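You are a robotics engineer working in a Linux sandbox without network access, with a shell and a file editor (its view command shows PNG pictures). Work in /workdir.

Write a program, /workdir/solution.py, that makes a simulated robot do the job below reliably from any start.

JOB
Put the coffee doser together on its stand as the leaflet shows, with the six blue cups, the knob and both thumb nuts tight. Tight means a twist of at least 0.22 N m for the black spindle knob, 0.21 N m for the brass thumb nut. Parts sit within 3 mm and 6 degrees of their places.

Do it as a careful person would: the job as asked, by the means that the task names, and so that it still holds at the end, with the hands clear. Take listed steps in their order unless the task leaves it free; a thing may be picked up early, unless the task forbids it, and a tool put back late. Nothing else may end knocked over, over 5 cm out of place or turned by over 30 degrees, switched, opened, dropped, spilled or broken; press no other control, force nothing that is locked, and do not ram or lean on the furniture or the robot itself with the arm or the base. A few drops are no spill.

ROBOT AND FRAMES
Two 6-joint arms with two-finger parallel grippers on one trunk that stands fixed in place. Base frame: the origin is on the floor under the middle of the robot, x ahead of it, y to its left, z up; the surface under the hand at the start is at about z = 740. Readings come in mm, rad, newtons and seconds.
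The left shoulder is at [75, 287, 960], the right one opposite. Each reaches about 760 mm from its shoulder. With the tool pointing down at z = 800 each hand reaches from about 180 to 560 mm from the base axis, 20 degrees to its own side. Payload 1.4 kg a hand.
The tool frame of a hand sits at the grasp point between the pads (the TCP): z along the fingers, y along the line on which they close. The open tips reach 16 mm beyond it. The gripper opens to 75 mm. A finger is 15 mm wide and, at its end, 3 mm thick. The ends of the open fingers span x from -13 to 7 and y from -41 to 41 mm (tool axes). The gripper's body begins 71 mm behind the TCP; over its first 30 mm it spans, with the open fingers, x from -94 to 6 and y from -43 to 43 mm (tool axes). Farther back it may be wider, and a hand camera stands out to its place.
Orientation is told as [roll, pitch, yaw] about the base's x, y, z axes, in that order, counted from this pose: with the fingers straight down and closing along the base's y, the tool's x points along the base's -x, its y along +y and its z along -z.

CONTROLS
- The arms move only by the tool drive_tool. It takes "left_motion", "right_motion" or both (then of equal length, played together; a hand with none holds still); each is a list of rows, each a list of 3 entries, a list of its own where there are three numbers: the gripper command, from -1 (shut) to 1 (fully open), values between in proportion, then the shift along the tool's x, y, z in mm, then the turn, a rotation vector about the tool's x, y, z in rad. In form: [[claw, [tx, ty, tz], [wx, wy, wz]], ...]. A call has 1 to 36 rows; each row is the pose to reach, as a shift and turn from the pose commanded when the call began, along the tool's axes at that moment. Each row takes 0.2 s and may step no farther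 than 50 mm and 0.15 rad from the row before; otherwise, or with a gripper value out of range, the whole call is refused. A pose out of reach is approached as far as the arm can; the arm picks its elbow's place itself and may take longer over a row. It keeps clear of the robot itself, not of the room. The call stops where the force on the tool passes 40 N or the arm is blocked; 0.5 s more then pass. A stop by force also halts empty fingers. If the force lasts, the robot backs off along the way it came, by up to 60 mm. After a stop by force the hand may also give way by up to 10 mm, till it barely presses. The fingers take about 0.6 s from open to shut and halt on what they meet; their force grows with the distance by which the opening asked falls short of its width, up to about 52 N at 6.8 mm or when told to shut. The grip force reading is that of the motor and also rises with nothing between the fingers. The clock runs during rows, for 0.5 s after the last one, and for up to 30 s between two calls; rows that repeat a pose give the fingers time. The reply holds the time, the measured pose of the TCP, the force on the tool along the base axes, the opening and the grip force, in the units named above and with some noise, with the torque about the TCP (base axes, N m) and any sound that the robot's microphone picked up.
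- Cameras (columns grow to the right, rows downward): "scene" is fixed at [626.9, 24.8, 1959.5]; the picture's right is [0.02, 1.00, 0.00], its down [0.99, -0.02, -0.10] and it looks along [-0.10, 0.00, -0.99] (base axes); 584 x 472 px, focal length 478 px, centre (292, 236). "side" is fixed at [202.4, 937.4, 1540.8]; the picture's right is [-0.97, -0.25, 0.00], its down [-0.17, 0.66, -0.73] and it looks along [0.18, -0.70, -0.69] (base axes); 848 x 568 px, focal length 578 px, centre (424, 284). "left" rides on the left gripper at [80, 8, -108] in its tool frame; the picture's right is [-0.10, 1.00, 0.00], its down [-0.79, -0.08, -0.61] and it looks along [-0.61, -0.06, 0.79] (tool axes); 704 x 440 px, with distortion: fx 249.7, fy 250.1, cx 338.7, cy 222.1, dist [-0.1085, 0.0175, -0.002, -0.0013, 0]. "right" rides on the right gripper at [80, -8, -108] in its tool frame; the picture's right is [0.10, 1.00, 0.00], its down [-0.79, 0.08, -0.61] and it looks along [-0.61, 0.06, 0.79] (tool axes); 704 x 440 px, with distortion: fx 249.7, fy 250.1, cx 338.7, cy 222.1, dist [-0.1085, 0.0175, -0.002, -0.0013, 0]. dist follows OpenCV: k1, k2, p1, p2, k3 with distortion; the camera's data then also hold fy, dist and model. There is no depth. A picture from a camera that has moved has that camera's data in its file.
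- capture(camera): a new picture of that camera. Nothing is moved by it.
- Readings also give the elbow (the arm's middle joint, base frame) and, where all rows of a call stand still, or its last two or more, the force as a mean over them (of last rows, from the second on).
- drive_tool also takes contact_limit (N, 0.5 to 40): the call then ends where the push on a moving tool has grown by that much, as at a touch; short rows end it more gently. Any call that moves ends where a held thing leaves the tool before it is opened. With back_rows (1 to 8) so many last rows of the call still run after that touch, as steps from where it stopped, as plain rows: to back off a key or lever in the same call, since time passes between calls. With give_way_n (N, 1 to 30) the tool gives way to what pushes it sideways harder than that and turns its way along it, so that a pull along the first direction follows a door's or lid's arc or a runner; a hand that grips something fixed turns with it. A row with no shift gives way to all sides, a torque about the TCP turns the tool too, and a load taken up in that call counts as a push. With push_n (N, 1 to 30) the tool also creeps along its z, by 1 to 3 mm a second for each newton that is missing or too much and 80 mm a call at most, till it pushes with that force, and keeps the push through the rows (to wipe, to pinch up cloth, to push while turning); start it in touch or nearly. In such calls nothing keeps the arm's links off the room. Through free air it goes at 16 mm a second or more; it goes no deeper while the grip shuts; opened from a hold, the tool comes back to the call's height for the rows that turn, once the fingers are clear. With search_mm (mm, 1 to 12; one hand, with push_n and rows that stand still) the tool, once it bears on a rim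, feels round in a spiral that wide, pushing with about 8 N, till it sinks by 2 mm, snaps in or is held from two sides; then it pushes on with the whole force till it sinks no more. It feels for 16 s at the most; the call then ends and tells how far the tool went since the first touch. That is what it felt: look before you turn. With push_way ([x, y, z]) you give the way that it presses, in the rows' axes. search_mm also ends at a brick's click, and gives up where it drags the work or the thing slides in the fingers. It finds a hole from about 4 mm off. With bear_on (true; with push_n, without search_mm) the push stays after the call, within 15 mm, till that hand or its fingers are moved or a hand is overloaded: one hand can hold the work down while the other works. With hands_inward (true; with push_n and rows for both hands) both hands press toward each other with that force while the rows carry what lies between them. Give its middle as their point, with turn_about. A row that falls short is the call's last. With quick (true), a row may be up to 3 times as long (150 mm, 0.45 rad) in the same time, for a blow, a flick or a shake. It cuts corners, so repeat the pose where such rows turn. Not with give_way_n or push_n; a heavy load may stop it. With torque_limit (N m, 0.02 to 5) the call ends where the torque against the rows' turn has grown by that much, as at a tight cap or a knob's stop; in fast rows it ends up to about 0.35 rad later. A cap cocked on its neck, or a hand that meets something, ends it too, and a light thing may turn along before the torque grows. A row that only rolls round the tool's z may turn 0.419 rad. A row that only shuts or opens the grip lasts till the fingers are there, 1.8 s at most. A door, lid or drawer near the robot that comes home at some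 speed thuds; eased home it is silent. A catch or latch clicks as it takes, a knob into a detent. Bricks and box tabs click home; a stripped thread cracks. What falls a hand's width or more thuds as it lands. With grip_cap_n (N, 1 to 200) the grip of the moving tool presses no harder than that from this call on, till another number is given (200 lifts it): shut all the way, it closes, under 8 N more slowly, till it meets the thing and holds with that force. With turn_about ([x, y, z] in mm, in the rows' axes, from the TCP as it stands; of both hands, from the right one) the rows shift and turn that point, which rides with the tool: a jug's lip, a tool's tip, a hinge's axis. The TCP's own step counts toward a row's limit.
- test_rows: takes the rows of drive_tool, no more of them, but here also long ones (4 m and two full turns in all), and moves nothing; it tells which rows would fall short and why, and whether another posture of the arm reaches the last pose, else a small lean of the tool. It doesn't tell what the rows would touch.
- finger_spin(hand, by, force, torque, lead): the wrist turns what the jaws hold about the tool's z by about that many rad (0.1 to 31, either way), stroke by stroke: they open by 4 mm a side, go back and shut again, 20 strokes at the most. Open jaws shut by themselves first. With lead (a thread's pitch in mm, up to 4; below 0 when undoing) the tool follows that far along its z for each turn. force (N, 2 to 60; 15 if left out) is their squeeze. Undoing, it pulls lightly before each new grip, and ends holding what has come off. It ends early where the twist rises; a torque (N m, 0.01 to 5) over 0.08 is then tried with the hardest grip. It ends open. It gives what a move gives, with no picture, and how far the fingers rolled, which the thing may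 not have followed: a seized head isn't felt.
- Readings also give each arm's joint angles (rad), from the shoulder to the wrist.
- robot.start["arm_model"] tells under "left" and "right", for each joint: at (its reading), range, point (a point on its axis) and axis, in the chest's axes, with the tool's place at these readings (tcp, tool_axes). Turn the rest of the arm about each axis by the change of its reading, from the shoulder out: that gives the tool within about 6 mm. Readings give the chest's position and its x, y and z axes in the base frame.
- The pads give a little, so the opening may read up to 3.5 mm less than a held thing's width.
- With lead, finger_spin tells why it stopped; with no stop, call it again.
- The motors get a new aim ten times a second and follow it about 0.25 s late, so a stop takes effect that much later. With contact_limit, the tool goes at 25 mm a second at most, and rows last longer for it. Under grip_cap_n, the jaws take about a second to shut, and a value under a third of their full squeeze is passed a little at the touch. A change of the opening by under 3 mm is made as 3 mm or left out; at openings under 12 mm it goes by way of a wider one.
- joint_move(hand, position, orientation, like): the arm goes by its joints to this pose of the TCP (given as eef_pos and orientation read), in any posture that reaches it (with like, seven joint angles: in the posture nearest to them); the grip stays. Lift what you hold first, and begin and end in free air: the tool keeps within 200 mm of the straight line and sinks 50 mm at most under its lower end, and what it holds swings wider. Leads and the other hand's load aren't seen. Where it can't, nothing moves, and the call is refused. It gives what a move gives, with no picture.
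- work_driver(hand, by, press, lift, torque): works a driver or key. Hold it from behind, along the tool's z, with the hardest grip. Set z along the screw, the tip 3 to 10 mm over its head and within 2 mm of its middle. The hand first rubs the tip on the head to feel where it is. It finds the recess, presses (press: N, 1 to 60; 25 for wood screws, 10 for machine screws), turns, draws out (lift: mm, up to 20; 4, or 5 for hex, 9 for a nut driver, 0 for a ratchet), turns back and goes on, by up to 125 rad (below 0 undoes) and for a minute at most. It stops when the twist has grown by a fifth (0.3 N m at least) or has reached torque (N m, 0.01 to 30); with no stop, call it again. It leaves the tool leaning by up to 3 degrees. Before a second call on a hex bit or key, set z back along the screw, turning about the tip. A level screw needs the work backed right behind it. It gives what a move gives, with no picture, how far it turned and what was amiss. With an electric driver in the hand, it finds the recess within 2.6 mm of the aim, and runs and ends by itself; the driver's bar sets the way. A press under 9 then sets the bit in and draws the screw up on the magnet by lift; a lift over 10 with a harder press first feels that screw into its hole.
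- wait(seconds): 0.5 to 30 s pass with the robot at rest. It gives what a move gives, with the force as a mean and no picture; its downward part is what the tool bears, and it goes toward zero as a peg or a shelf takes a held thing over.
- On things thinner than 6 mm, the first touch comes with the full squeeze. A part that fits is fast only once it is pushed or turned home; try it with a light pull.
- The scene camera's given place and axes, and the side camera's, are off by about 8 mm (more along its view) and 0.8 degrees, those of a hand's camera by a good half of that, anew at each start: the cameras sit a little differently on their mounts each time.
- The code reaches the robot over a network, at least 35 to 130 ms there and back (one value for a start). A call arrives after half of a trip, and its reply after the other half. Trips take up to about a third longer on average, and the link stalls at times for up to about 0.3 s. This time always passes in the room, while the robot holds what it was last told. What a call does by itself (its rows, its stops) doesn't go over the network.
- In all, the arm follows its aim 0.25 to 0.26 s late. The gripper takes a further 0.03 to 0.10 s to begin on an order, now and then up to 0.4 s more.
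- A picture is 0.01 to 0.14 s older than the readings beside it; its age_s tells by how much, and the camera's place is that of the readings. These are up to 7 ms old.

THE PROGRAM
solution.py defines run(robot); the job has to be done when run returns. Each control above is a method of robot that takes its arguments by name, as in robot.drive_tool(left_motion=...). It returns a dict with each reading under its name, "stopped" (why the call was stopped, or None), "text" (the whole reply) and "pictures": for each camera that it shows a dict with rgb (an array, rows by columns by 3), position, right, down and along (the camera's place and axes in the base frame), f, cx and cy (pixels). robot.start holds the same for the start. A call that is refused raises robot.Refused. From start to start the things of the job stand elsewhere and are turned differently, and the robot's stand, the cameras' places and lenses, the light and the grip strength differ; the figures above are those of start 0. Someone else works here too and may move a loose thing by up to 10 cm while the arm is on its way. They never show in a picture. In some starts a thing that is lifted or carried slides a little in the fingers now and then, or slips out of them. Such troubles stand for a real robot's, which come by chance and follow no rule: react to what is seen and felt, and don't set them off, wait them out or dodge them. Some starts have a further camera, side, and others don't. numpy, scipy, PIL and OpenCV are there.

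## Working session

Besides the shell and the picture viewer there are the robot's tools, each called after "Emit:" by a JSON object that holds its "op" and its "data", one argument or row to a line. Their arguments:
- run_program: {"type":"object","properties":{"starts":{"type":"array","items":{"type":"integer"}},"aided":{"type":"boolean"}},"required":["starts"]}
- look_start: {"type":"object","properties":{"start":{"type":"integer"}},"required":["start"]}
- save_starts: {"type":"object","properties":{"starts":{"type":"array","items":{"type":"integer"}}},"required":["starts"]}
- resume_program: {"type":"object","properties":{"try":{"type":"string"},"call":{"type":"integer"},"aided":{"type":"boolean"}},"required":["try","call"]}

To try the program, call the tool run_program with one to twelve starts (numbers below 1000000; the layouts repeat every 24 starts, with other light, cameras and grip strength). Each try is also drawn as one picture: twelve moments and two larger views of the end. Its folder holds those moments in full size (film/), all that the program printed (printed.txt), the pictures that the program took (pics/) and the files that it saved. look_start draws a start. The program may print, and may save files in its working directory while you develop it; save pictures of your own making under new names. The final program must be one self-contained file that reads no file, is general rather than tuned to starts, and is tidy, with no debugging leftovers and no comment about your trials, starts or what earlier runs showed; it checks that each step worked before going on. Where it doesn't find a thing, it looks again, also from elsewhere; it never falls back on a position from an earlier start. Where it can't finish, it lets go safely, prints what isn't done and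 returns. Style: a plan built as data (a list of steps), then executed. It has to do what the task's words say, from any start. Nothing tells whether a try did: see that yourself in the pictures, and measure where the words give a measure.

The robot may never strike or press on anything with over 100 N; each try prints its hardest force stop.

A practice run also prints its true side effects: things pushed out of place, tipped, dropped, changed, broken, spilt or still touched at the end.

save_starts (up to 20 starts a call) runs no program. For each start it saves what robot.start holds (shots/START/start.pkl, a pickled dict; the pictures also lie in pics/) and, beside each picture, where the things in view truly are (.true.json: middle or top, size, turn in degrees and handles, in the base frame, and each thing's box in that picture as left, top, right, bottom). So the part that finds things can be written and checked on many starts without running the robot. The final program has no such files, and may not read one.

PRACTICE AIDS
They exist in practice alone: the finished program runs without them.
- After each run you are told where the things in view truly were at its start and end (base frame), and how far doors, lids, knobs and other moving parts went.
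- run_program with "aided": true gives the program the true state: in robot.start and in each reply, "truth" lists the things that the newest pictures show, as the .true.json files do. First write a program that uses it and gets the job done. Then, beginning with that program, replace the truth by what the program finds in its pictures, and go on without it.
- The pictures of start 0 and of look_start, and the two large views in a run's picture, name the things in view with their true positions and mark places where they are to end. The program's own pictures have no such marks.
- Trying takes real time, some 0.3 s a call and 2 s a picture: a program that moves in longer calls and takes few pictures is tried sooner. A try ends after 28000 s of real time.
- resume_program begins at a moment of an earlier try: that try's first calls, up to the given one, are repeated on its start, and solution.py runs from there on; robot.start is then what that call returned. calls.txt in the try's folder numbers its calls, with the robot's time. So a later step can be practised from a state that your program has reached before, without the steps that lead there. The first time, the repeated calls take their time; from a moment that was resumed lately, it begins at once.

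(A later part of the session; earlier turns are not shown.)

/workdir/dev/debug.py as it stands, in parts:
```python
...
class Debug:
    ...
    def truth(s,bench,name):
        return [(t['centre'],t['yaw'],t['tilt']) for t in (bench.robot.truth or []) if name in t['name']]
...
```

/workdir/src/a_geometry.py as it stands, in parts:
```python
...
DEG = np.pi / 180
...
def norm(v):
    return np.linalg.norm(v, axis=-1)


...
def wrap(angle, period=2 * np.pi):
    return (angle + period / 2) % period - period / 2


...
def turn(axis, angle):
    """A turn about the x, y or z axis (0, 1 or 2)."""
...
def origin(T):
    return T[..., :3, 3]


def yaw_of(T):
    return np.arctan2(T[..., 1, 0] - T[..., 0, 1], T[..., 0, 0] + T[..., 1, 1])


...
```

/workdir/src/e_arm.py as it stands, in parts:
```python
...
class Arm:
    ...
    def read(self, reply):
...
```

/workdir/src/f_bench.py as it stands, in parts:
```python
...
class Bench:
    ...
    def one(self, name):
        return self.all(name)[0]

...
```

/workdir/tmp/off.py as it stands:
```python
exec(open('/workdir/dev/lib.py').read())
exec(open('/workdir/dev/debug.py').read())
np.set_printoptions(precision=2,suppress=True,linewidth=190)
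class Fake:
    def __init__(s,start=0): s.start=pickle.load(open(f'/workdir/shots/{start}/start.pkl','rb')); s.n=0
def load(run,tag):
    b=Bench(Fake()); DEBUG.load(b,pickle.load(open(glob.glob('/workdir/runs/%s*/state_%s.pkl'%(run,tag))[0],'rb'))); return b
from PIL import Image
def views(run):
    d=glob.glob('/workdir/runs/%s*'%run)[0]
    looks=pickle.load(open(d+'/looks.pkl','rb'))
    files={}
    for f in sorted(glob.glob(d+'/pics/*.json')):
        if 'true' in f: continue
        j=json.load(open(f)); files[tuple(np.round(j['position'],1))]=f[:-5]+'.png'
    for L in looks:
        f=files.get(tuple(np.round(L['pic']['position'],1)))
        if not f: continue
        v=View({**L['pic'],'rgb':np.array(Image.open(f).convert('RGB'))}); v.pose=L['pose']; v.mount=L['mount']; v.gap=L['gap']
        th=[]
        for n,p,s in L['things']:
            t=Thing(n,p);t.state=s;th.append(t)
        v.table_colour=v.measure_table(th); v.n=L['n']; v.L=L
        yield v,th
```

Emit:
{"op": "run_program", "data": {
  "starts": [49,50,51,54,55,56,60,61,62,66,67,70]
}}

```text
start 49: the program ran to its end; ended at 92 s after 35 calls; force stops 0; side effects: none; picture: runs/019_start49/film.png
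truly, at the start (base frame, mm): white wear plate middle [556.0, 313.0, 751.0], turned 179.0 degrees; cup rotor middle [347.0, 288.0, 758.0], turned -96.0 degrees; blue dosing cup middle [397.0, 2.0, 762.0], turned 63.0 degrees; blue dosing cup middle [324.0, -308.0, 762.0], turned 24.0 degrees; blue dosing cup middle [657.0, -194.0, 762.0], turned 146.0 degrees; blue dosing cup middle [401.0, -387.0, 762.0], turned -119.0 degrees; blue dosing cup middle [681.0, -74.0, 762.0], turned 116.0 degrees; blue dosing cup middle [357.0, -137.0, 762.0], turned 98.0 degrees; gold top disc middle [436.0, 502.0, 752.0], turned -99.0 degrees; black spacer middle [302.0, -106.0, 762.0], turned 38.0 degrees; black spacer middle [297.0, 95.0, 762.0], turned -161.0 degrees; hopper bridge middle [503.0, -78.0, 746.0], turned 0.0 degrees; clear hopper middle [640.0, 24.0, 782.0], turned -66.0 degrees; hopper lid middle [498.0, -305.0, 755.0], turned -136.0 degrees; black spindle knob middle [332.0, 44.0, 751.0], turned 2.0 degrees; brass thumb nut middle [313.0, -48.0, 747.0], turned 58.0 degrees
truly, at the end (base frame, mm): white wear plate middle [556.0, 313.0, 751.0], turned 179.0 degrees; cup rotor middle [347.0, 288.0, 758.0], turned -96.0 degrees; blue dosing cup middle [397.0, 2.0, 762.0], turned 63.0 degrees; blue dosing cup middle [324.0, -308.0, 762.0], turned 24.0 degrees; blue dosing cup middle [657.0, -194.0, 762.0], turned 146.0 degrees; blue dosing cup middle [401.0, -387.0, 762.0], turned -119.0 degrees; blue dosing cup middle [681.0, -74.0, 762.0], turned 116.0 degrees; blue dosing cup middle [357.0, -137.0, 762.0], turned 98.0 degrees; gold top disc middle [436.0, 502.0, 752.0], turned -99.0 degrees; black spacer middle [302.0, -106.0, 762.0], turned 38.0 degrees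; black spacer middle [297.0, 95.0, 762.0], turned -161.0 degrees; hopper bridge middle [503.0, -78.0, 746.0], turned 0.0 degrees; clear hopper middle [640.0, 24.0, 782.0], turned -66.0 degrees; hopper lid middle [498.0, -305.0, 755.0], turned -136.0 degrees; black spindle knob middle [332.0, 44.0, 751.0], turned 2.0 degrees; brass thumb nut middle [313.0, -48.0, 747.0], turned 58.0 degrees
[]

start 50: the program ran to its end; ended at 94 s after 35 calls; force stops 0; side effects: none; picture: runs/019_start50/film.png
truly, at the start (base frame, mm): white wear plate middle [560.0, 357.0, 751.0], turned -74.0 degrees; cup rotor middle [334.0, 317.0, 758.0], turned -94.0 degrees; blue dosing cup middle [310.0, -180.0, 762.0], turned 89.0 degrees; blue dosing cup middle [484.0, -210.0, 762.0], turned -177.0 degrees; blue dosing cup middle [365.0, -158.0, 762.0], turned 86.0 degrees; blue dosing cup middle [366.0, -409.0, 762.0], turned 178.0 degrees; blue dosing cup middle [425.0, -320.0, 762.0], turned -5.0 degrees; blue dosing cup middle [479.0, -274.0, 762.0], turned 110.0 degrees; gold top disc middle [466.0, 502.0, 752.0], turned -104.0 degrees; black spacer middle [331.0, 52.0, 762.0], turned 61.0 degrees; black spacer middle [671.0, 89.0, 762.0], turned 21.0 degrees; hopper bridge middle [486.0, -77.0, 746.0], turned 2.0 degrees; clear hopper middle [703.0, -199.0, 782.0], turned -116.0 degrees; hopper lid middle [624.0, -345.0, 755.0], turned 134.0 degrees; black spindle knob middle [372.0, 180.0, 751.0], turned 169.0 degrees; brass thumb nut middle [328.0, -67.0, 747.0], turned 15.0 degrees
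truly, at the end (base frame, mm): white wear plate middle [560.0, 357.0, 751.0], turned -74.0 degrees; cup rotor middle [334.0, 317.0, 758.0], turned -94.0 degrees; blue dosing cup middle [310.0, -180.0, 762.0], turned 89.0 degrees; blue dosing cup middle [484.0, -210.0, 762.0], turned -177.0 degrees; blue dosing cup middle [365.0, -158.0, 762.0], turned 86.0 degrees; blue dosing cup middle [366.0, -409.0, 762.0], turned 178.0 degrees; blue dosing cup middle [425.0, -320.0, 762.0], turned -5.0 degrees; blue dosing cup middle [479.0, -274.0, 762.0], turned 110.0 degrees; gold top disc middle [466.0, 502.0, 752.0], turned -104.0 degrees; black spacer middle [331.0, 52.0, 762.0], turned 61.0 degrees; black spacer middle [671.0, 89.0, 762.0], turned 21.0 degrees; hopper bridge middle [486.0, -77.0, 746.0], turned 2.0 degrees; clear hopper middle [703.0, -199.0, 782.0], turned -116.0 degrees; hopper lid middle [624.0, -345.0, 755.0], turned 134.0 degrees; black spindle knob middle [372.0, 180.0, 751.0], turned 169.0 degrees; brass thumb nut middle [328.0, -67.0, 747.0], turned 15.0 degrees
[]

start 51: the program ran to its end; ended at 92 s after 35 calls; force stops 0; side effects: none; picture: runs/019_start51/film.png
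truly, at the start (base frame, mm): white wear plate middle [508.0, 406.0, 751.0], turned -71.0 degrees; cup rotor middle [316.0, 349.0, 758.0], turned -84.0 degrees; blue dosing cup middle [419.0, -168.0, 762.0], turned -123.0 degrees; blue dosing cup middle [316.0, -20.0, 762.0], turned -56.0 degrees; blue dosing cup middle [426.0, -363.0, 762.0], turned -116.0 degrees; blue dosing cup middle [305.0, -365.0, 762.0], turned 106.0 degrees; blue dosing cup middle [253.0, -36.0, 762.0], turned -161.0 degrees; blue dosing cup middle [297.0, 105.0, 762.0], turned -128.0 degrees; gold top disc middle [411.0, 529.0, 752.0], turned -93.0 degrees; black spacer middle [309.0, 43.0, 762.0], turned 1.0 degrees; black spacer middle [305.0, -280.0, 762.0], turned -139.0 degrees; hopper bridge middle [472.0, -36.0, 746.0], turned 1.0 degrees; clear hopper middle [615.0, -204.0, 782.0], turned 59.0 degrees; hopper lid middle [523.0, -367.0, 755.0], turned 91.0 degrees; black spindle knob middle [340.0, 186.0, 751.0], turned -154.0 degrees; brass thumb nut middle [256.0, 198.0, 747.0], turned -43.0 degrees
truly, at the end (base frame, mm): white wear plate middle [508.0, 406.0, 751.0], turned -71.0 degrees; cup rotor middle [316.0, 349.0, 758.0], turned -84.0 degrees; blue dosing cup middle [419.0, -168.0, 762.0], turned -123.0 degrees; blue dosing cup middle [316.0, -20.0, 762.0], turned -56.0 degrees; blue dosing cup middle [426.0, -363.0, 762.0], turned -116.0 degrees; blue dosing cup middle [305.0, -365.0, 762.0], turned 106.0 degrees; blue dosing cup middle [253.0, -36.0, 762.0], turned -161.0 degrees; blue dosing cup middle [297.0, 105.0, 762.0], turned -128.0 degrees; gold top disc middle [411.0, 529.0, 752.0], turned -93.0 degrees; black spacer middle [309.0, 43.0, 762.0], turned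 1.0 degrees; black spacer middle [305.0, -280.0, 762.0], turned -139.0 degrees; hopper bridge middle [472.0, -36.0, 746.0], turned 1.0 degrees; clear hopper middle [615.0, -204.0, 782.0], turned 59.0 degrees; hopper lid middle [523.0, -367.0, 755.0], turned 91.0 degrees; black spindle knob middle [340.0, 186.0, 751.0], turned -154.0 degrees; brass thumb nut middle [256.0, 198.0, 747.0], turned -43.0 degrees
[]

start 54: the program ran to its end; ended at 96 s after 35 calls; force stops 0; side effects: none; picture: runs/019_start54/film.png
truly, at the start (base frame, mm): white wear plate middle [508.0, 250.0, 751.0], turned -70.0 degrees; cup rotor middle [323.0, 220.0, 758.0], turned -78.0 degrees; blue dosing cup middle [248.0, -284.0, 762.0], turned -138.0 degrees; blue dosing cup middle [368.0, -328.0, 762.0], turned -65.0 degrees; blue dosing cup middle [387.0, -388.0, 762.0], turned 32.0 degrees; blue dosing cup middle [287.0, -174.0, 762.0], turned 21.0 degrees; blue dosing cup middle [344.0, -250.0, 762.0], turned 135.0 degrees; blue dosing cup middle [474.0, -383.0, 762.0], turned -86.0 degrees; gold top disc middle [476.0, 405.0, 752.0], turned -89.0 degrees; black spacer middle [312.0, -40.0, 762.0], turned -171.0 degrees; black spacer middle [597.0, -89.0, 762.0], turned -97.0 degrees; hopper bridge middle [453.0, -178.0, 746.0], turned 0.0 degrees; clear hopper middle [670.0, -280.0, 782.0], turned -66.0 degrees; hopper lid middle [637.0, -424.0, 755.0], turned -17.0 degrees; black spindle knob middle [260.0, -67.0, 751.0], turned 81.0 degrees; brass thumb nut middle [254.0, 30.0, 747.0], turned -177.0 degrees
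truly, at the end (base frame, mm): white wear plate middle [508.0, 250.0, 751.0], turned -70.0 degrees; cup rotor middle [323.0, 220.0, 758.0], turned -78.0 degrees; blue dosing cup middle [248.0, -284.0, 762.0], turned -138.0 degrees; blue dosing cup middle [368.0, -328.0, 762.0], turned -65.0 degrees; blue dosing cup middle [387.0, -388.0, 762.0], turned 32.0 degrees; blue dosing cup middle [287.0, -174.0, 762.0], turned 21.0 degrees; blue dosing cup middle [344.0, -250.0, 762.0], turned 135.0 degrees; blue dosing cup middle [474.0, -383.0, 762.0], turned -86.0 degrees; gold top disc middle [476.0, 405.0, 752.0], turned -89.0 degrees; black spacer middle [312.0, -40.0, 762.0], turned -171.0 degrees; black spacer middle [597.0, -89.0, 762.0], turned -97.0 degrees; hopper bridge middle [453.0, -178.0, 746.0], turned 0.0 degrees; clear hopper middle [670.0, -280.0, 782.0], turned -66.0 degrees; hopper lid middle [637.0, -424.0, 755.0], turned -17.0 degrees; black spindle knob middle [260.0, -67.0, 751.0], turned 81.0 degrees; brass thumb nut middle [254.0, 30.0, 747.0], turned -177.0 degrees
[]

start 55: the program ran to its end; ended at 94 s after 35 calls; force stops 0; side effects: none; picture: runs/019_start55/film.png
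truly, at the start (base frame, mm): white wear plate middle [554.0, 439.0, 751.0], turned -45.0 degrees; cup rotor middle [323.0, 370.0, 758.0], turned -78.0 degrees; blue dosing cup middle [260.0, 142.0, 762.0], turned -33.0 degrees; blue dosing cup middle [347.0, -252.0, 762.0], turned -129.0 degrees; blue dosing cup middle [315.0, -95.0, 762.0], turned -139.0 degrees; blue dosing cup middle [390.0, -190.0, 762.0], turned 84.0 degrees; blue dosing cup middle [230.0, -39.0, 762.0], turned 127.0 degrees; blue dosing cup middle [284.0, -247.0, 762.0], turned -33.0 degrees; gold top disc middle [418.0, 559.0, 752.0], turned -96.0 degrees; black spacer middle [243.0, -95.0, 762.0], turned -172.0 degrees; black spacer middle [387.0, -90.0, 762.0], turned 137.0 degrees; hopper bridge middle [441.0, -29.0, 746.0], turned 0.0 degrees; clear hopper middle [635.0, -225.0, 782.0], turned -17.0 degrees; hopper lid middle [500.0, -296.0, 755.0], turned -94.0 degrees; black spindle knob middle [254.0, 47.0, 751.0], turned 131.0 degrees; brass thumb nut middle [335.0, 122.0, 747.0], turned -112.0 degrees
truly, at the end (base frame, mm): white wear plate middle [554.0, 439.0, 751.0], turned -45.0 degrees; cup rotor middle [323.0, 370.0, 758.0], turned -78.0 degrees; blue dosing cup middle [260.0, 142.0, 762.0], turned -33.0 degrees; blue dosing cup middle [347.0, -252.0, 762.0], turned -129.0 degrees; blue dosing cup middle [315.0, -95.0, 762.0], turned -139.0 degrees; blue dosing cup middle [390.0, -190.0, 762.0], turned 84.0 degrees; blue dosing cup middle [230.0, -39.0, 762.0], turned 127.0 degrees; blue dosing cup middle [284.0, -247.0, 762.0], turned -33.0 degrees; gold top disc middle [418.0, 559.0, 752.0], turned -96.0 degrees; black spacer middle [243.0, -95.0, 762.0], turned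 -172.0 degrees; black spacer middle [387.0, -90.0, 762.0], turned 137.0 degrees; hopper bridge middle [441.0, -29.0, 746.0], turned 0.0 degrees; clear hopper middle [635.0, -225.0, 782.0], turned -17.0 degrees; hopper lid middle [500.0, -296.0, 755.0], turned -94.0 degrees; black spindle knob middle [254.0, 47.0, 751.0], turned 131.0 degrees; brass thumb nut middle [335.0, 122.0, 747.0], turned -112.0 degrees
[]

start 56: the program ran to its end; ended at 93 s after 35 calls; force stops 0; side effects: none; picture: runs/019_start56/film.png
truly, at the start (base frame, mm): white wear plate middle [508.0, 300.0, 751.0], turned -70.0 degrees; cup rotor middle [329.0, 261.0, 758.0], turned -92.0 degrees; blue dosing cup middle [432.0, -265.0, 762.0], turned 103.0 degrees; blue dosing cup middle [673.0, -310.0, 762.0], turned -114.0 degrees; blue dosing cup middle [614.0, -43.0, 762.0], turned 87.0 degrees; blue dosing cup middle [287.0, -53.0, 762.0], turned 16.0 degrees; blue dosing cup middle [487.0, -266.0, 762.0], turned -18.0 degrees; blue dosing cup middle [241.0, -311.0, 762.0], turned -165.0 degrees; gold top disc middle [432.0, 440.0, 752.0], turned -85.0 degrees; black spacer middle [250.0, 31.0, 762.0], turned 141.0 degrees; black spacer middle [389.0, -316.0, 762.0], turned 59.0 degrees; hopper bridge middle [453.0, -128.0, 746.0], turned 0.0 degrees; clear hopper middle [580.0, -226.0, 782.0], turned 153.0 degrees; hopper lid middle [360.0, -456.0, 755.0], turned -55.0 degrees; black spindle knob middle [290.0, -192.0, 751.0], turned 129.0 degrees; brass thumb nut middle [227.0, 104.0, 747.0], turned 151.0 degrees
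truly, at the end (base frame, mm): white wear plate middle [508.0, 300.0, 751.0], turned -70.0 degrees; cup rotor middle [329.0, 261.0, 758.0], turned -92.0 degrees; blue dosing cup middle [432.0, -265.0, 762.0], turned 103.0 degrees; blue dosing cup middle [673.0, -310.0, 762.0], turned -114.0 degrees; blue dosing cup middle [614.0, -43.0, 762.0], turned 87.0 degrees; blue dosing cup middle [287.0, -53.0, 762.0], turned 16.0 degrees; blue dosing cup middle [487.0, -266.0, 762.0], turned -18.0 degrees; blue dosing cup middle [241.0, -311.0, 762.0], turned -165.0 degrees; gold top disc middle [432.0, 440.0, 752.0], turned -85.0 degrees; black spacer middle [250.0, 31.0, 762.0], turned 141.0 degrees; black spacer middle [389.0, -316.0, 762.0], turned 59.0 degrees; hopper bridge middle [453.0, -128.0, 746.0], turned 0.0 degrees; clear hopper middle [580.0, -226.0, 782.0], turned 153.0 degrees; hopper lid middle [360.0, -456.0, 755.0], turned -55.0 degrees; black spindle knob middle [290.0, -192.0, 751.0], turned 129.0 degrees; brass thumb nut middle [227.0, 104.0, 747.0], turned 151.0 degrees
[]

start 60: the program ran to its end; ended at 97 s after 35 calls; force stops 0; side effects: none; picture: runs/019_start60/film.png
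truly, at the start (base frame, mm): white wear plate middle [608.0, 250.0, 751.0], turned -70.0 degrees; cup rotor middle [396.0, 248.0, 758.0], turned -96.0 degrees; blue dosing cup middle [342.0, -43.0, 762.0], turned -15.0 degrees; blue dosing cup middle [353.0, -281.0, 762.0], turned -28.0 degrees; blue dosing cup middle [442.0, -410.0, 762.0], turned 9.0 degrees; blue dosing cup middle [520.0, -458.0, 762.0], turned -6.0 degrees; blue dosing cup middle [491.0, -329.0, 762.0], turned 13.0 degrees; blue dosing cup middle [705.0, -189.0, 762.0], turned -64.0 degrees; gold top disc middle [473.0, 447.0, 752.0], turned 86.0 degrees; black spacer middle [338.0, 133.0, 762.0], turned 66.0 degrees; black spacer middle [339.0, 32.0, 762.0], turned -147.0 degrees; hopper bridge middle [543.0, -167.0, 746.0], turned -2.0 degrees; clear hopper middle [628.0, -285.0, 788.0], turned -90.0 degrees; hopper lid middle [678.0, -437.0, 755.0], turned 135.0 degrees; black spindle knob middle [418.0, -77.0, 751.0], turned 59.0 degrees; brass thumb nut middle [419.0, 0.0, 747.0], turned -115.0 degrees
truly, at the end (base frame, mm): white wear plate middle [608.0, 250.0, 751.0], turned -70.0 degrees; cup rotor middle [396.0, 248.0, 758.0], turned -96.0 degrees; blue dosing cup middle [342.0, -43.0, 762.0], turned -15.0 degrees; blue dosing cup middle [353.0, -281.0, 762.0], turned -28.0 degrees; blue dosing cup middle [442.0, -410.0, 762.0], turned 9.0 degrees; blue dosing cup middle [520.0, -458.0, 762.0], turned -6.0 degrees; blue dosing cup middle [491.0, -329.0, 762.0], turned 13.0 degrees; blue dosing cup middle [705.0, -189.0, 762.0], turned -64.0 degrees; gold top disc middle [473.0, 447.0, 752.0], turned 86.0 degrees; black spacer middle [338.0, 133.0, 762.0], turned 66.0 degrees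; black spacer middle [339.0, 32.0, 762.0], turned -147.0 degrees; hopper bridge middle [543.0, -167.0, 746.0], turned -2.0 degrees; clear hopper middle [628.0, -285.0, 788.0], turned -90.0 degrees; hopper lid middle [678.0, -437.0, 755.0], turned 135.0 degrees; black spindle knob middle [418.0, -77.0, 751.0], turned 59.0 degrees; brass thumb nut middle [419.0, 0.0, 747.0], turned -115.0 degrees
[]

start 61: the program ran to its end; ended at 94 s after 35 calls; force stops 0; side effects: none; picture: runs/019_start61/film.png
truly, at the start (base frame, mm): white wear plate middle [669.0, 275.0, 751.0], turned -86.0 degrees; cup rotor middle [400.0, 181.0, 758.0], turned 180.0 degrees; blue dosing cup middle [398.0, -244.0, 762.0], turned 123.0 degrees; blue dosing cup middle [477.0, -351.0, 762.0], turned 141.0 degrees; blue dosing cup middle [611.0, -464.0, 762.0], turned -18.0 degrees; blue dosing cup middle [447.0, -30.0, 762.0], turned 87.0 degrees; blue dosing cup middle [464.0, -287.0, 762.0], turned 123.0 degrees; blue dosing cup middle [362.0, -384.0, 762.0], turned -59.0 degrees; gold top disc middle [423.0, 388.0, 752.0], turned -105.0 degrees; black spacer middle [420.0, 74.0, 762.0], turned -73.0 degrees; black spacer middle [370.0, -23.0, 762.0], turned 13.0 degrees; hopper bridge middle [537.0, -172.0, 746.0], turned -4.0 degrees; clear hopper middle [628.0, -285.0, 788.0], turned -90.0 degrees; hopper lid middle [744.0, -431.0, 755.0], turned 32.0 degrees; black spindle knob middle [393.0, -102.0, 751.0], turned -180.0 degrees; brass thumb nut middle [363.0, 24.0, 747.0], turned 80.0 degrees
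truly, at the end (base frame, mm): white wear plate middle [669.0, 275.0, 751.0], turned -86.0 degrees; cup rotor middle [400.0, 181.0, 758.0], turned 180.0 degrees; blue dosing cup middle [398.0, -244.0, 762.0], turned 123.0 degrees; blue dosing cup middle [477.0, -351.0, 762.0], turned 141.0 degrees; blue dosing cup middle [611.0, -464.0, 762.0], turned -18.0 degrees; blue dosing cup middle [447.0, -30.0, 762.0], turned 87.0 degrees; blue dosing cup middle [464.0, -287.0, 762.0], turned 123.0 degrees; blue dosing cup middle [362.0, -384.0, 762.0], turned -59.0 degrees; gold top disc middle [423.0, 388.0, 752.0], turned -105.0 degrees; black spacer middle [420.0, 74.0, 762.0], turned -73.0 degrees; black spacer middle [370.0, -23.0, 762.0], turned 13.0 degrees; hopper bridge middle [537.0, -172.0, 746.0], turned -4.0 degrees; clear hopper middle [628.0, -285.0, 788.0], turned -90.0 degrees; hopper lid middle [744.0, -431.0, 755.0], turned 32.0 degrees; black spindle knob middle [393.0, -102.0, 751.0], turned -180.0 degrees; brass thumb nut middle [363.0, 24.0, 747.0], turned 80.0 degrees
[]

start 62: the program ran to its end; ended at 93 s after 35 calls; force stops 0; side effects: none; picture: runs/019_start62/film.png
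truly, at the start (base frame, mm): white wear plate middle [573.0, 405.0, 751.0], turned 164.0 degrees; cup rotor middle [357.0, 402.0, 758.0], turned -82.0 degrees; blue dosing cup middle [659.0, -61.0, 762.0], turned 45.0 degrees; blue dosing cup middle [379.0, 36.0, 762.0], turned 107.0 degrees; blue dosing cup middle [276.0, -248.0, 762.0], turned -19.0 degrees; blue dosing cup middle [302.0, -28.0, 762.0], turned -1.0 degrees; blue dosing cup middle [419.0, -186.0, 762.0], turned 137.0 degrees; blue dosing cup middle [762.0, -161.0, 762.0], turned -145.0 degrees; gold top disc middle [479.0, 596.0, 752.0], turned 2.0 degrees; black spacer middle [346.0, -221.0, 762.0], turned -143.0 degrees; black spacer middle [645.0, 142.0, 762.0], turned -90.0 degrees; hopper bridge middle [483.0, -38.0, 746.0], turned 1.0 degrees; clear hopper middle [425.0, -283.0, 782.0], turned -102.0 degrees; hopper lid middle [640.0, -303.0, 755.0], turned 26.0 degrees; black spindle knob middle [330.0, 237.0, 751.0], turned 89.0 degrees; brass thumb nut middle [374.0, 152.0, 747.0], turned -95.0 degrees
truly, at the end (base frame, mm): white wear plate middle [573.0, 405.0, 751.0], turned 164.0 degrees; cup rotor middle [357.0, 402.0, 758.0], turned -82.0 degrees; blue dosing cup middle [659.0, -61.0, 762.0], turned 45.0 degrees; blue dosing cup middle [379.0, 36.0, 762.0], turned 107.0 degrees; blue dosing cup middle [276.0, -248.0, 762.0], turned -19.0 degrees; blue dosing cup middle [302.0, -28.0, 762.0], turned -1.0 degrees; blue dosing cup middle [419.0, -186.0, 762.0], turned 137.0 degrees; blue dosing cup middle [762.0, -161.0, 762.0], turned -145.0 degrees; gold top disc middle [479.0, 596.0, 752.0], turned 2.0 degrees; black spacer middle [346.0, -221.0, 762.0], turned -143.0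 degrees; black spacer middle [645.0, 142.0, 762.0], turned -90.0 degrees; hopper bridge middle [483.0, -38.0, 746.0], turned 1.0 degrees; clear hopper middle [425.0, -283.0, 782.0], turned -102.0 degrees; hopper lid middle [640.0, -303.0, 755.0], turned 26.0 degrees; black spindle knob middle [330.0, 237.0, 751.0], turned 89.0 degrees; brass thumb nut middle [374.0, 152.0, 747.0], turned -95.0 degrees
[]

start 66: the program crashed; ended at 78 s after 26 calls; force stops 0; side effects: none; picture: runs/019_start66/film.png
truly, at the start (base frame, mm): white wear plate middle [631.0, 321.0, 751.0], turned -72.0 degrees; cup rotor middle [427.0, 256.0, 758.0], turned -83.0 degrees; blue dosing cup middle [420.0, -406.0, 762.0], turned 170.0 degrees; blue dosing cup middle [487.0, -319.0, 762.0], turned -3.0 degrees; blue dosing cup middle [372.0, -21.0, 762.0], turned -111.0 degrees; blue dosing cup middle [570.0, -407.0, 762.0], turned -73.0 degrees; blue dosing cup middle [349.0, -286.0, 762.0], turned -142.0 degrees; blue dosing cup middle [412.0, -118.0, 762.0], turned 15.0 degrees; gold top disc middle [529.0, 462.0, 752.0], turned -99.0 degrees; black spacer middle [403.0, 128.0, 762.0], turned -152.0 degrees; black spacer middle [441.0, 74.0, 762.0], turned -117.0 degrees; hopper bridge middle [588.0, -125.0, 746.0], turned 1.0 degrees; clear hopper middle [628.0, -235.0, 788.0], turned -90.0 degrees; hopper lid middle [784.0, -313.0, 755.0], turned -62.0 degrees; black spindle knob middle [702.0, 78.0, 751.0], turned 84.0 degrees; brass thumb nut middle [310.0, -21.0, 747.0], turned 166.0 degrees
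truly, at the end (base frame, mm): white wear plate middle [631.0, 321.0, 751.0], turned -72.0 degrees; cup rotor middle [427.0, 256.0, 758.0], turned -83.0 degrees; blue dosing cup middle [420.0, -406.0, 762.0], turned 170.0 degrees; blue dosing cup middle [487.0, -319.0, 762.0], turned -3.0 degrees; blue dosing cup middle [372.0, -21.0, 762.0], turned -111.0 degrees; blue dosing cup middle [570.0, -407.0, 762.0], turned -73.0 degrees; blue dosing cup middle [349.0, -286.0, 762.0], turned -142.0 degrees; blue dosing cup middle [412.0, -118.0, 762.0], turned 15.0 degrees; gold top disc middle [529.0, 462.0, 752.0], turned -99.0 degrees; black spacer middle [403.0, 128.0, 762.0], turned -152.0 degrees; black spacer middle [441.0, 74.0, 762.0], turned -117.0 degrees; hopper bridge middle [588.0, -125.0, 746.0], turned 1.0 degrees; clear hopper middle [628.0, -235.0, 788.0], turned -90.0 degrees; hopper lid middle [784.0, -313.0, 755.0], turned -62.0 degrees; black spindle knob middle [702.0, 78.0, 751.0], turned 84.0 degrees; brass thumb nut middle [310.0, -21.0, 747.0], turned 166.0 degrees
Traceback (most recent call last):
  File "solution.py", line 1389, in run
    try: prepare(bench); DEBUG.save(bench,'ready')
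         ~~~~~~~^^^^^^^
  File "solution.py", line 1225, in prepare
    calibrate(bench, arm)
    ~~~~~~~~~^^^^^^^^^^^^
  File "solution.py", line 1206, in calibrate
    travel(bench, arm, within_reach(arm, pose))
    ~~~~~~^^^^^^^^^^^^^^^^^^^^^^^^^^^^^^^^^^^^^
  File "solution.py", line 1195, in travel
    arm.drive(route(arm, goal, bench.things))
    ~~~~~~~~~^^^^^^^^^^^^^^^^^^^^^^^^^^^^^^^^
  File "solution.py", line 873, in drive
    self.send(aims + aims[-1:] * rest, gaps + gaps[-1:] * rest, **options)
    ~~~~~~~~~^^^^^^^^^^^^^^^^^^^^^^^^^^^^^^^^^^^^^^^^^^^^^^^^^^^^^^^^^^^^^
  File "solution.py", line 844, in send
    raise Trouble(f'the {self.hand} arm was stopped: {self.reply["stopped"]}')
<run_path>.Trouble: the left arm was stopped: stopped in row 11 (left hand): the arm was blocked; the commanded pose is now the measured one

start 67: the program ran to its end; ended at 94 s after 35 calls; force stops 0; side effects: none; picture: runs/019_start67/film.png
truly, at the start (base frame, mm): white wear plate middle [463.0, 387.0, 751.0], turned -75.0 degrees; cup rotor middle [281.0, 308.0, 758.0], turned -89.0 degrees; blue dosing cup middle [387.0, -208.0, 762.0], turned 8.0 degrees; blue dosing cup middle [249.0, -127.0, 762.0], turned -100.0 degrees; blue dosing cup middle [225.0, 71.0, 762.0], turned -163.0 degrees; blue dosing cup middle [226.0, -283.0, 762.0], turned 1.0 degrees; blue dosing cup middle [559.0, -100.0, 762.0], turned 179.0 degrees; blue dosing cup middle [496.0, -298.0, 762.0], turned 171.0 degrees; gold top disc middle [346.0, 494.0, 752.0], turned -85.0 degrees; black spacer middle [277.0, 57.0, 762.0], turned -70.0 degrees; black spacer middle [334.0, -219.0, 762.0], turned -2.0 degrees; hopper bridge middle [402.0, -72.0, 746.0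], turned 0.0 degrees; clear hopper middle [528.0, 18.0, 782.0], turned -2.0 degrees; hopper lid middle [318.0, -404.0, 755.0], turned 47.0 degrees; black spindle knob middle [220.0, 155.0, 751.0], turned -122.0 degrees; brass thumb nut middle [200.0, -96.0, 747.0], turned 91.0 degrees
truly, at the end (base frame, mm): white wear plate middle [463.0, 387.0, 751.0], turned -75.0 degrees; cup rotor middle [281.0, 308.0, 758.0], turned -89.0 degrees; blue dosing cup middle [387.0, -208.0, 762.0], turned 8.0 degrees; blue dosing cup middle [249.0, -127.0, 762.0], turned -100.0 degrees; blue dosing cup middle [225.0, 71.0, 762.0], turned -163.0 degrees; blue dosing cup middle [226.0, -283.0, 762.0], turned 1.0 degrees; blue dosing cup middle [559.0, -100.0, 762.0], turned 179.0 degrees; blue dosing cup middle [496.0, -298.0, 762.0], turned 171.0 degrees; gold top disc middle [346.0, 494.0, 752.0], turned -85.0 degrees; black spacer middle [277.0, 57.0, 762.0], turned -70.0 degrees; black spacer middle [334.0, -219.0, 762.0], turned -2.0 degrees; hopper bridge middle [402.0, -72.0, 746.0], turned 0.0 degrees; clear hopper middle [528.0, 18.0, 782.0], turned -2.0 degrees; hopper lid middle [318.0, -404.0, 755.0], turned 47.0 degrees; black spindle knob middle [220.0, 155.0, 751.0], turned -122.0 degrees; brass thumb nut middle [200.0, -96.0, 747.0], turned 91.0 degrees
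[]

start 70: the program ran to its end; ended at 92 s after 35 calls; force stops 0; side effects: none; picture: runs/019_start70/film.png
truly, at the start (base frame, mm): white wear plate middle [608.0, 400.0, 751.0], turned -70.0 degrees; cup rotor middle [423.0, 370.0, 758.0], turned -78.0 degrees; blue dosing cup middle [440.0, 62.0, 762.0], turned -179.0 degrees; blue dosing cup middle [503.0, -289.0, 762.0], turned -2.0 degrees; blue dosing cup middle [427.0, -274.0, 762.0], turned -41.0 degrees; blue dosing cup middle [765.0, -141.0, 762.0], turned -141.0 degrees; blue dosing cup middle [500.0, -203.0, 762.0], turned -49.0 degrees; blue dosing cup middle [342.0, -46.0, 762.0], turned -156.0 degrees; gold top disc middle [503.0, 562.0, 752.0], turned -92.0 degrees; black spacer middle [408.0, -104.0, 762.0], turned -123.0 degrees; black spacer middle [325.0, -130.0, 762.0], turned -145.0 degrees; hopper bridge middle [562.0, -24.0, 746.0], turned -1.0 degrees; clear hopper middle [628.0, -135.0, 788.0], turned -90.0 degrees; hopper lid middle [672.0, -257.0, 755.0], turned 104.0 degrees; black spindle knob middle [380.0, 86.0, 751.0], turned -150.0 degrees; brass thumb nut middle [367.0, 167.0, 747.0], turned -176.0 degrees
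truly, at the end (base frame, mm): white wear plate middle [608.0, 400.0, 751.0], turned -70.0 degrees; cup rotor middle [423.0, 370.0, 758.0], turned -78.0 degrees; blue dosing cup middle [440.0, 62.0, 762.0], turned -179.0 degrees; blue dosing cup middle [503.0, -289.0, 762.0], turned -2.0 degrees; blue dosing cup middle [427.0, -274.0, 762.0], turned -41.0 degrees; blue dosing cup middle [765.0, -141.0, 762.0], turned -141.0 degrees; blue dosing cup middle [500.0, -203.0, 762.0], turned -49.0 degrees; blue dosing cup middle [342.0, -46.0, 762.0], turned -156.0 degrees; gold top disc middle [503.0, 562.0, 752.0], turned -92.0 degrees; black spacer middle [408.0, -104.0, 762.0], turned -123.0 degrees; black spacer middle [325.0, -130.0, 762.0], turned -145.0 degrees; hopper bridge middle [562.0, -24.0, 746.0], turned -1.0 degrees; clear hopper middle [628.0, -135.0, 788.0], turned -90.0 degrees; hopper lid middle [672.0, -257.0, 755.0], turned 104.0 degrees; black spindle knob middle [380.0, 86.0, 751.0], turned -150.0 degrees; brass thumb nut middle [367.0, 167.0, 747.0], turned -176.0 degrees
[]
```

```bash
cd /workdir; ls runs
```

```text
003_start0
004_start0
005_start0
006_start12
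007_start0
008_start0
009_start0
010_start0
011_start0
012_start0
013_start0
014_start0
015_start0
016_start0
017_start0
018_start0
019_start49
019_start50
019_start51
019_start54
019_start55
019_start56
019_start60
019_start61
019_start62
019_start66
019_start67
019_start70
```

```bash
cd /workdir; cat runs/019_start66/log.txt | cut -c1-230 | tail -n 12; cat >> tmp/off.py <<'E'
def rigid(A,B):
    a,b=A.mean(0),B.mean(0); H=(A-a).T@(B-b); t=np.arctan2(H[0,1]-H[1,0],H[0,0]+H[1,1]); R=turn(2,t)[:2,:2]; return lambda P:(P-a)@R.T+b
def compare(things,s):
    T=truth(s); pairs=[]
    for n,c,yaw in T:
        t=min([t for t in things if t.name==n],key=lambda t:norm(origin(t.pose)[:2]-c[:2])); pairs.append((n,c,yaw,t))
    f=rigid(np.array([origin(p[3].pose)[:2] for p in pairs]),np.array([p[1][:2] for p in pairs]))
    return [(n,norm(f(origin(t.pose)[:2])-c[:2]),wrap(yaw_of(t.pose)-(yaw+90*(n!='bridge'))*DEG,t.kind.period)/DEG if t.kind.period else 0) for n,c,yaw,t in pairs]
E
cat > tmp/r7.py <<'E'
exec(open('/workdir/tmp/off.py').read())
import re
for d in sorted(glob.glob('runs/019_*')):
    s=int(d.split('start')[1]); log=open(d+'/log.txt').read()
    sc={m[0]:[float(x) for x in re.findall(r'float64\(([\d.]+)\)',m[1])] for m in re.findall(r'find ([a-z ]+) \[(.*)',log)}
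    print(s,' '.join('%s %.1f'%(k[:4],min(v)) for k,v in sc.items()), 'minsta %.2f'%min(float(x) for x in re.findall(r'sta(0\.\d+)',log)))
    try: b=load(d[5:],'ready')
    except Exception: continue
    print('     ',[(n,round(e,1),round(y,1)) for n,e,y in compare(b.things,s) if e>3 or abs(y)>3],'spindle',wrap(yaw_of(b.one('spindle').pose)-yaw_of(b.one('stand').pose),np.pi/3)/DEG)
E
python3 tmp/r7.py | sed 's/np.float64//g'
```

```text
   mount [-2.7  0.1 -6.1 -2.8 -3.1 -0.9]
   look#7 r d [ 4.9 -6.7  4. ] [-31.1  47.8  -9.4] sta0.71 spi0.46
   look#9 r d [-4.  -2.8 -8. ] [ 0.9 -0.4  4.9] sta0.69 spi0.43
   look#11 r d [ 0.9 -1.6 -1.4] [-1.7  7.3  4.9] sta0.31 spi0.33
   look#13 r d [-3.   0.6  0.9] [  3.1 -10.   -4.9] sta0.69 spi0.45
   look#15 r d [0.9 1.3 1.1] [ 1.3 -3.4  1.7] sta0.69 spi0.31
   look#17 r d [1.1 1.4 0.1] [-0.8 -0.6  0.2] sta0.67 spi0.44
   look#19 r d [ 0.5 -0.3  1.2] [-1.6 -1.3  2. ] sta0.69 spi0.37
   mount [ 2.4 -2.2 -3.2 -4.  -4.3  2.8]
   look#23 l d [-15.9 -12.2  -9.3] [ -22.  -106.4   30.2] sta0.65 spi0.36
   look#25 l d [ 6.1 -0.9  8.9] [ 14.3 -12.6 -20.5] sta0.17 spi0.24
   [26 drive_tool] stops so far: 1 | stopped in row 11 (left hand): the arm was blocked; the commanded pose is now the measured one
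49 stan 1.6 leaf 2.0 plat 2.6 disc 2.3 roto 2.3 brid 2.8 lid 2.3 hold 2.1 cup 2.0 red  2.6 knob 2.6 nut 2.4 spac 2.5 hopp 1.3 minsta 0.65
      [('plate', (42.0), (0.4)), ('rotor', (36.8), (0.3)), ('cup', (23.2), 0), ('cup', (9.0), 0), ('cup', (28.5), 0), ('cup', (13.2), 0), ('cup', (31.3), 0), ('cup', (16.5), 0), ('disc', (49.6), (-0.1)), ('spacer', (15.7), 0), ('spacer', (25.7), 0), ('bridge', (23.5), (0.4)), ('hopper', (345.9), 0), ('lid', (18.7), 0), ('knob', (24.1), 0), ('nut', (20.1), 0)] spindle 29.673732914721946
50 stan 1.6 leaf 1.5 plat 2.5 disc 2.2 roto 1.9 brid 2.6 lid 2.4 hold 2.1 cup 2.3 red  2.4 knob 2.6 nut 2.1 spac 2.5 hopp 1.2 minsta 0.41
      [('cup', (5.7), 0), ('cup', (6.5), 0), ('cup', (4.9), 0), ('cup', (3.2), 0), ('disc', (8.2), (-0.9)), ('hopper', (4.3), 0), ('lid', (4.7), 0)] spindle 29.811328832326524
51 stan 1.7 leaf 1.9 plat 2.6 disc 2.3 roto 2.1 brid 2.8 lid 2.4 hold 2.2 cup 2.1 red  2.3 knob 2.5 nut 2.4 spac 2.5 hopp 1.3 minsta 0.47
      [] spindle -2.317270319917857
54 stan 1.9 leaf 2.0 plat 2.5 disc 2.5 roto 2.5 brid 2.8 lid 2.3 hold 2.3 cup 2.3 red  2.6 knob 2.5 nut 2.7 spac 2.4 hopp 1.2 minsta 0.61
      [] spindle 29.437347389899696
55 stan 2.1 leaf 1.8 plat 2.6 disc 2.5 roto 2.3 brid 2.6 lid 2.3 hold 2.2 cup 2.4 red  2.6 knob 2.8 nut 2.6 spac 2.6 hopp 1.5 minsta 0.69
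      [('cup', (3.6), 0)] spindle -29.213276166971433
56 stan 1.9 leaf 2.0 plat 2.6 disc 2.3 roto 2.3 brid 2.9 lid 2.4 hold 2.0 cup 1.9 red  2.5 knob 2.6 nut 2.4 spac 2.4 hopp 1.5 minsta 0.71
      [('plate', (19.4), (-0.8)), ('rotor', (8.9), (-0.7)), ('cup', (26.9), 0), ('cup', (36.9), 0), ('cup', (26.3), 0), ('cup', (13.9), 0), ('cup', (29.7), 0), ('cup', (25.2), 0), ('disc', (20.5), (-0.6)), ('spacer', (8.9), 0), ('spacer', (28.9), 0), ('bridge', (21.6), (-0.5)), ('hopper', (277.5), 0), ('lid', (35.8), 0), ('knob', (22.1), 0), ('nut', (6.5), 0)] spindle 29.55748245610974
60 stan 1.7 leaf 1.3 plat 2.5 disc 2.4 roto 2.3 brid 2.6 lid 2.4 hold 1.4 cup 2.3 red  2.5 knob 2.9 nut 2.5 spac 2.5 hopp 1.8 minsta 0.70
      [('plate', (9.8), (-0.4)), ('rotor', (8.5), (-0.3)), ('cup', (8.2), 0), ('cup', (8.6), 0), ('cup', (11.7), 0), ('cup', (11.8), 0), ('cup', (10.2), 0), ('cup', (8.7), 0), ('disc', (10.6), (-0.4)), ('spacer', (7.6), 0), ('spacer', (7.6), 0), ('bridge', (7.2), (0.3)), ('hopper', (138.6), 0), ('lid', (12.4), 0), ('knob', (7.6), 0), ('nut', (15.1), 0)] spindle 28.99394907331223
61 stan 1.9 leaf 2.0 plat 2.7 disc 2.6 roto 2.6 brid 2.8 lid 2.4 hold 1.6 cup 2.5 red  2.7 knob 2.9 nut 2.4 spac 2.5 hopp 1.4 minsta 0.24
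      [('bridge', (6.6), (4.0)), ('hopper', (10.7), 0)] spindle 29.497029666940076
62 stan 1.8 leaf 1.8 plat 2.5 disc 2.5 roto 2.3 brid 2.8 lid 2.5 hold 2.2 cup 2.5 red  2.7 knob 2.8 nut 2.6 spac 2.6 hopp 1.2 minsta 0.46
      [('cup', (3.4), 0)] spindle -25.57942481322579
66 stan 1.6 leaf 2.0 plat 2.5 disc 2.4 roto 2.2 brid 2.5 lid 2.5 hold 1.3 cup 2.5 red  2.6 knob 2.8 nut 2.3 spac 2.4 hopp 1.5 minsta 0.17
67 stan 1.6 leaf 1.6 plat 2.5 disc 2.4 roto 2.4 brid 2.6 lid 2.4 hold 2.2 cup 2.2 red  2.5 knob 2.5 nut 2.6 spac 2.6 hopp 1.4 minsta 0.65
      [('plate', (28.4), (0.9)), ('rotor', (24.9), (0.3)), ('cup', (14.8), 0), ('cup', (15.7), 0), ('cup', (18.8), 0), ('cup', (11.9), 0), ('cup', (18.6), 0), ('cup', (11.6), 0), ('disc', (31.3), (0.8)), ('spacer', (19.6), 0), ('spacer', (14.1), 0), ('bridge', (17.3), (0.4)), ('hopper', (268.6), 0), ('lid', (8.8), 0), ('knob', (21.1), 0), ('nut', (16.1), 0)] spindle -4.204357184380191
70 stan 1.7 leaf 1.7 plat 2.7 disc 2.4 roto 2.7 brid 2.5 lid 2.4 hold 1.5 cup 2.5 red  2.7 knob 2.6 nut 2.5 spac 2.4 hopp 1.7 minsta 0.68
      [('plate', (46.2), (0.8)), ('rotor', (41.0), (0.7)), ('cup', (36.2), 0), ('cup', (32.4), 0), ('cup', (29.9), 0), ('cup', (42.2), 0), ('cup', (37.0), 0), ('cup', (32.6), 0), ('disc', (47.4), (0.8)), ('spacer', (33.0), 0), ('spacer', (30.8), 0), ('bridge', (37.9), (0.9)), ('hopper', (540.2), 0), ('lid', (37.3), 0), ('knob', (34.5), 0), ('nut', (34.4), 0)] spindle -27.849102675147865
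```

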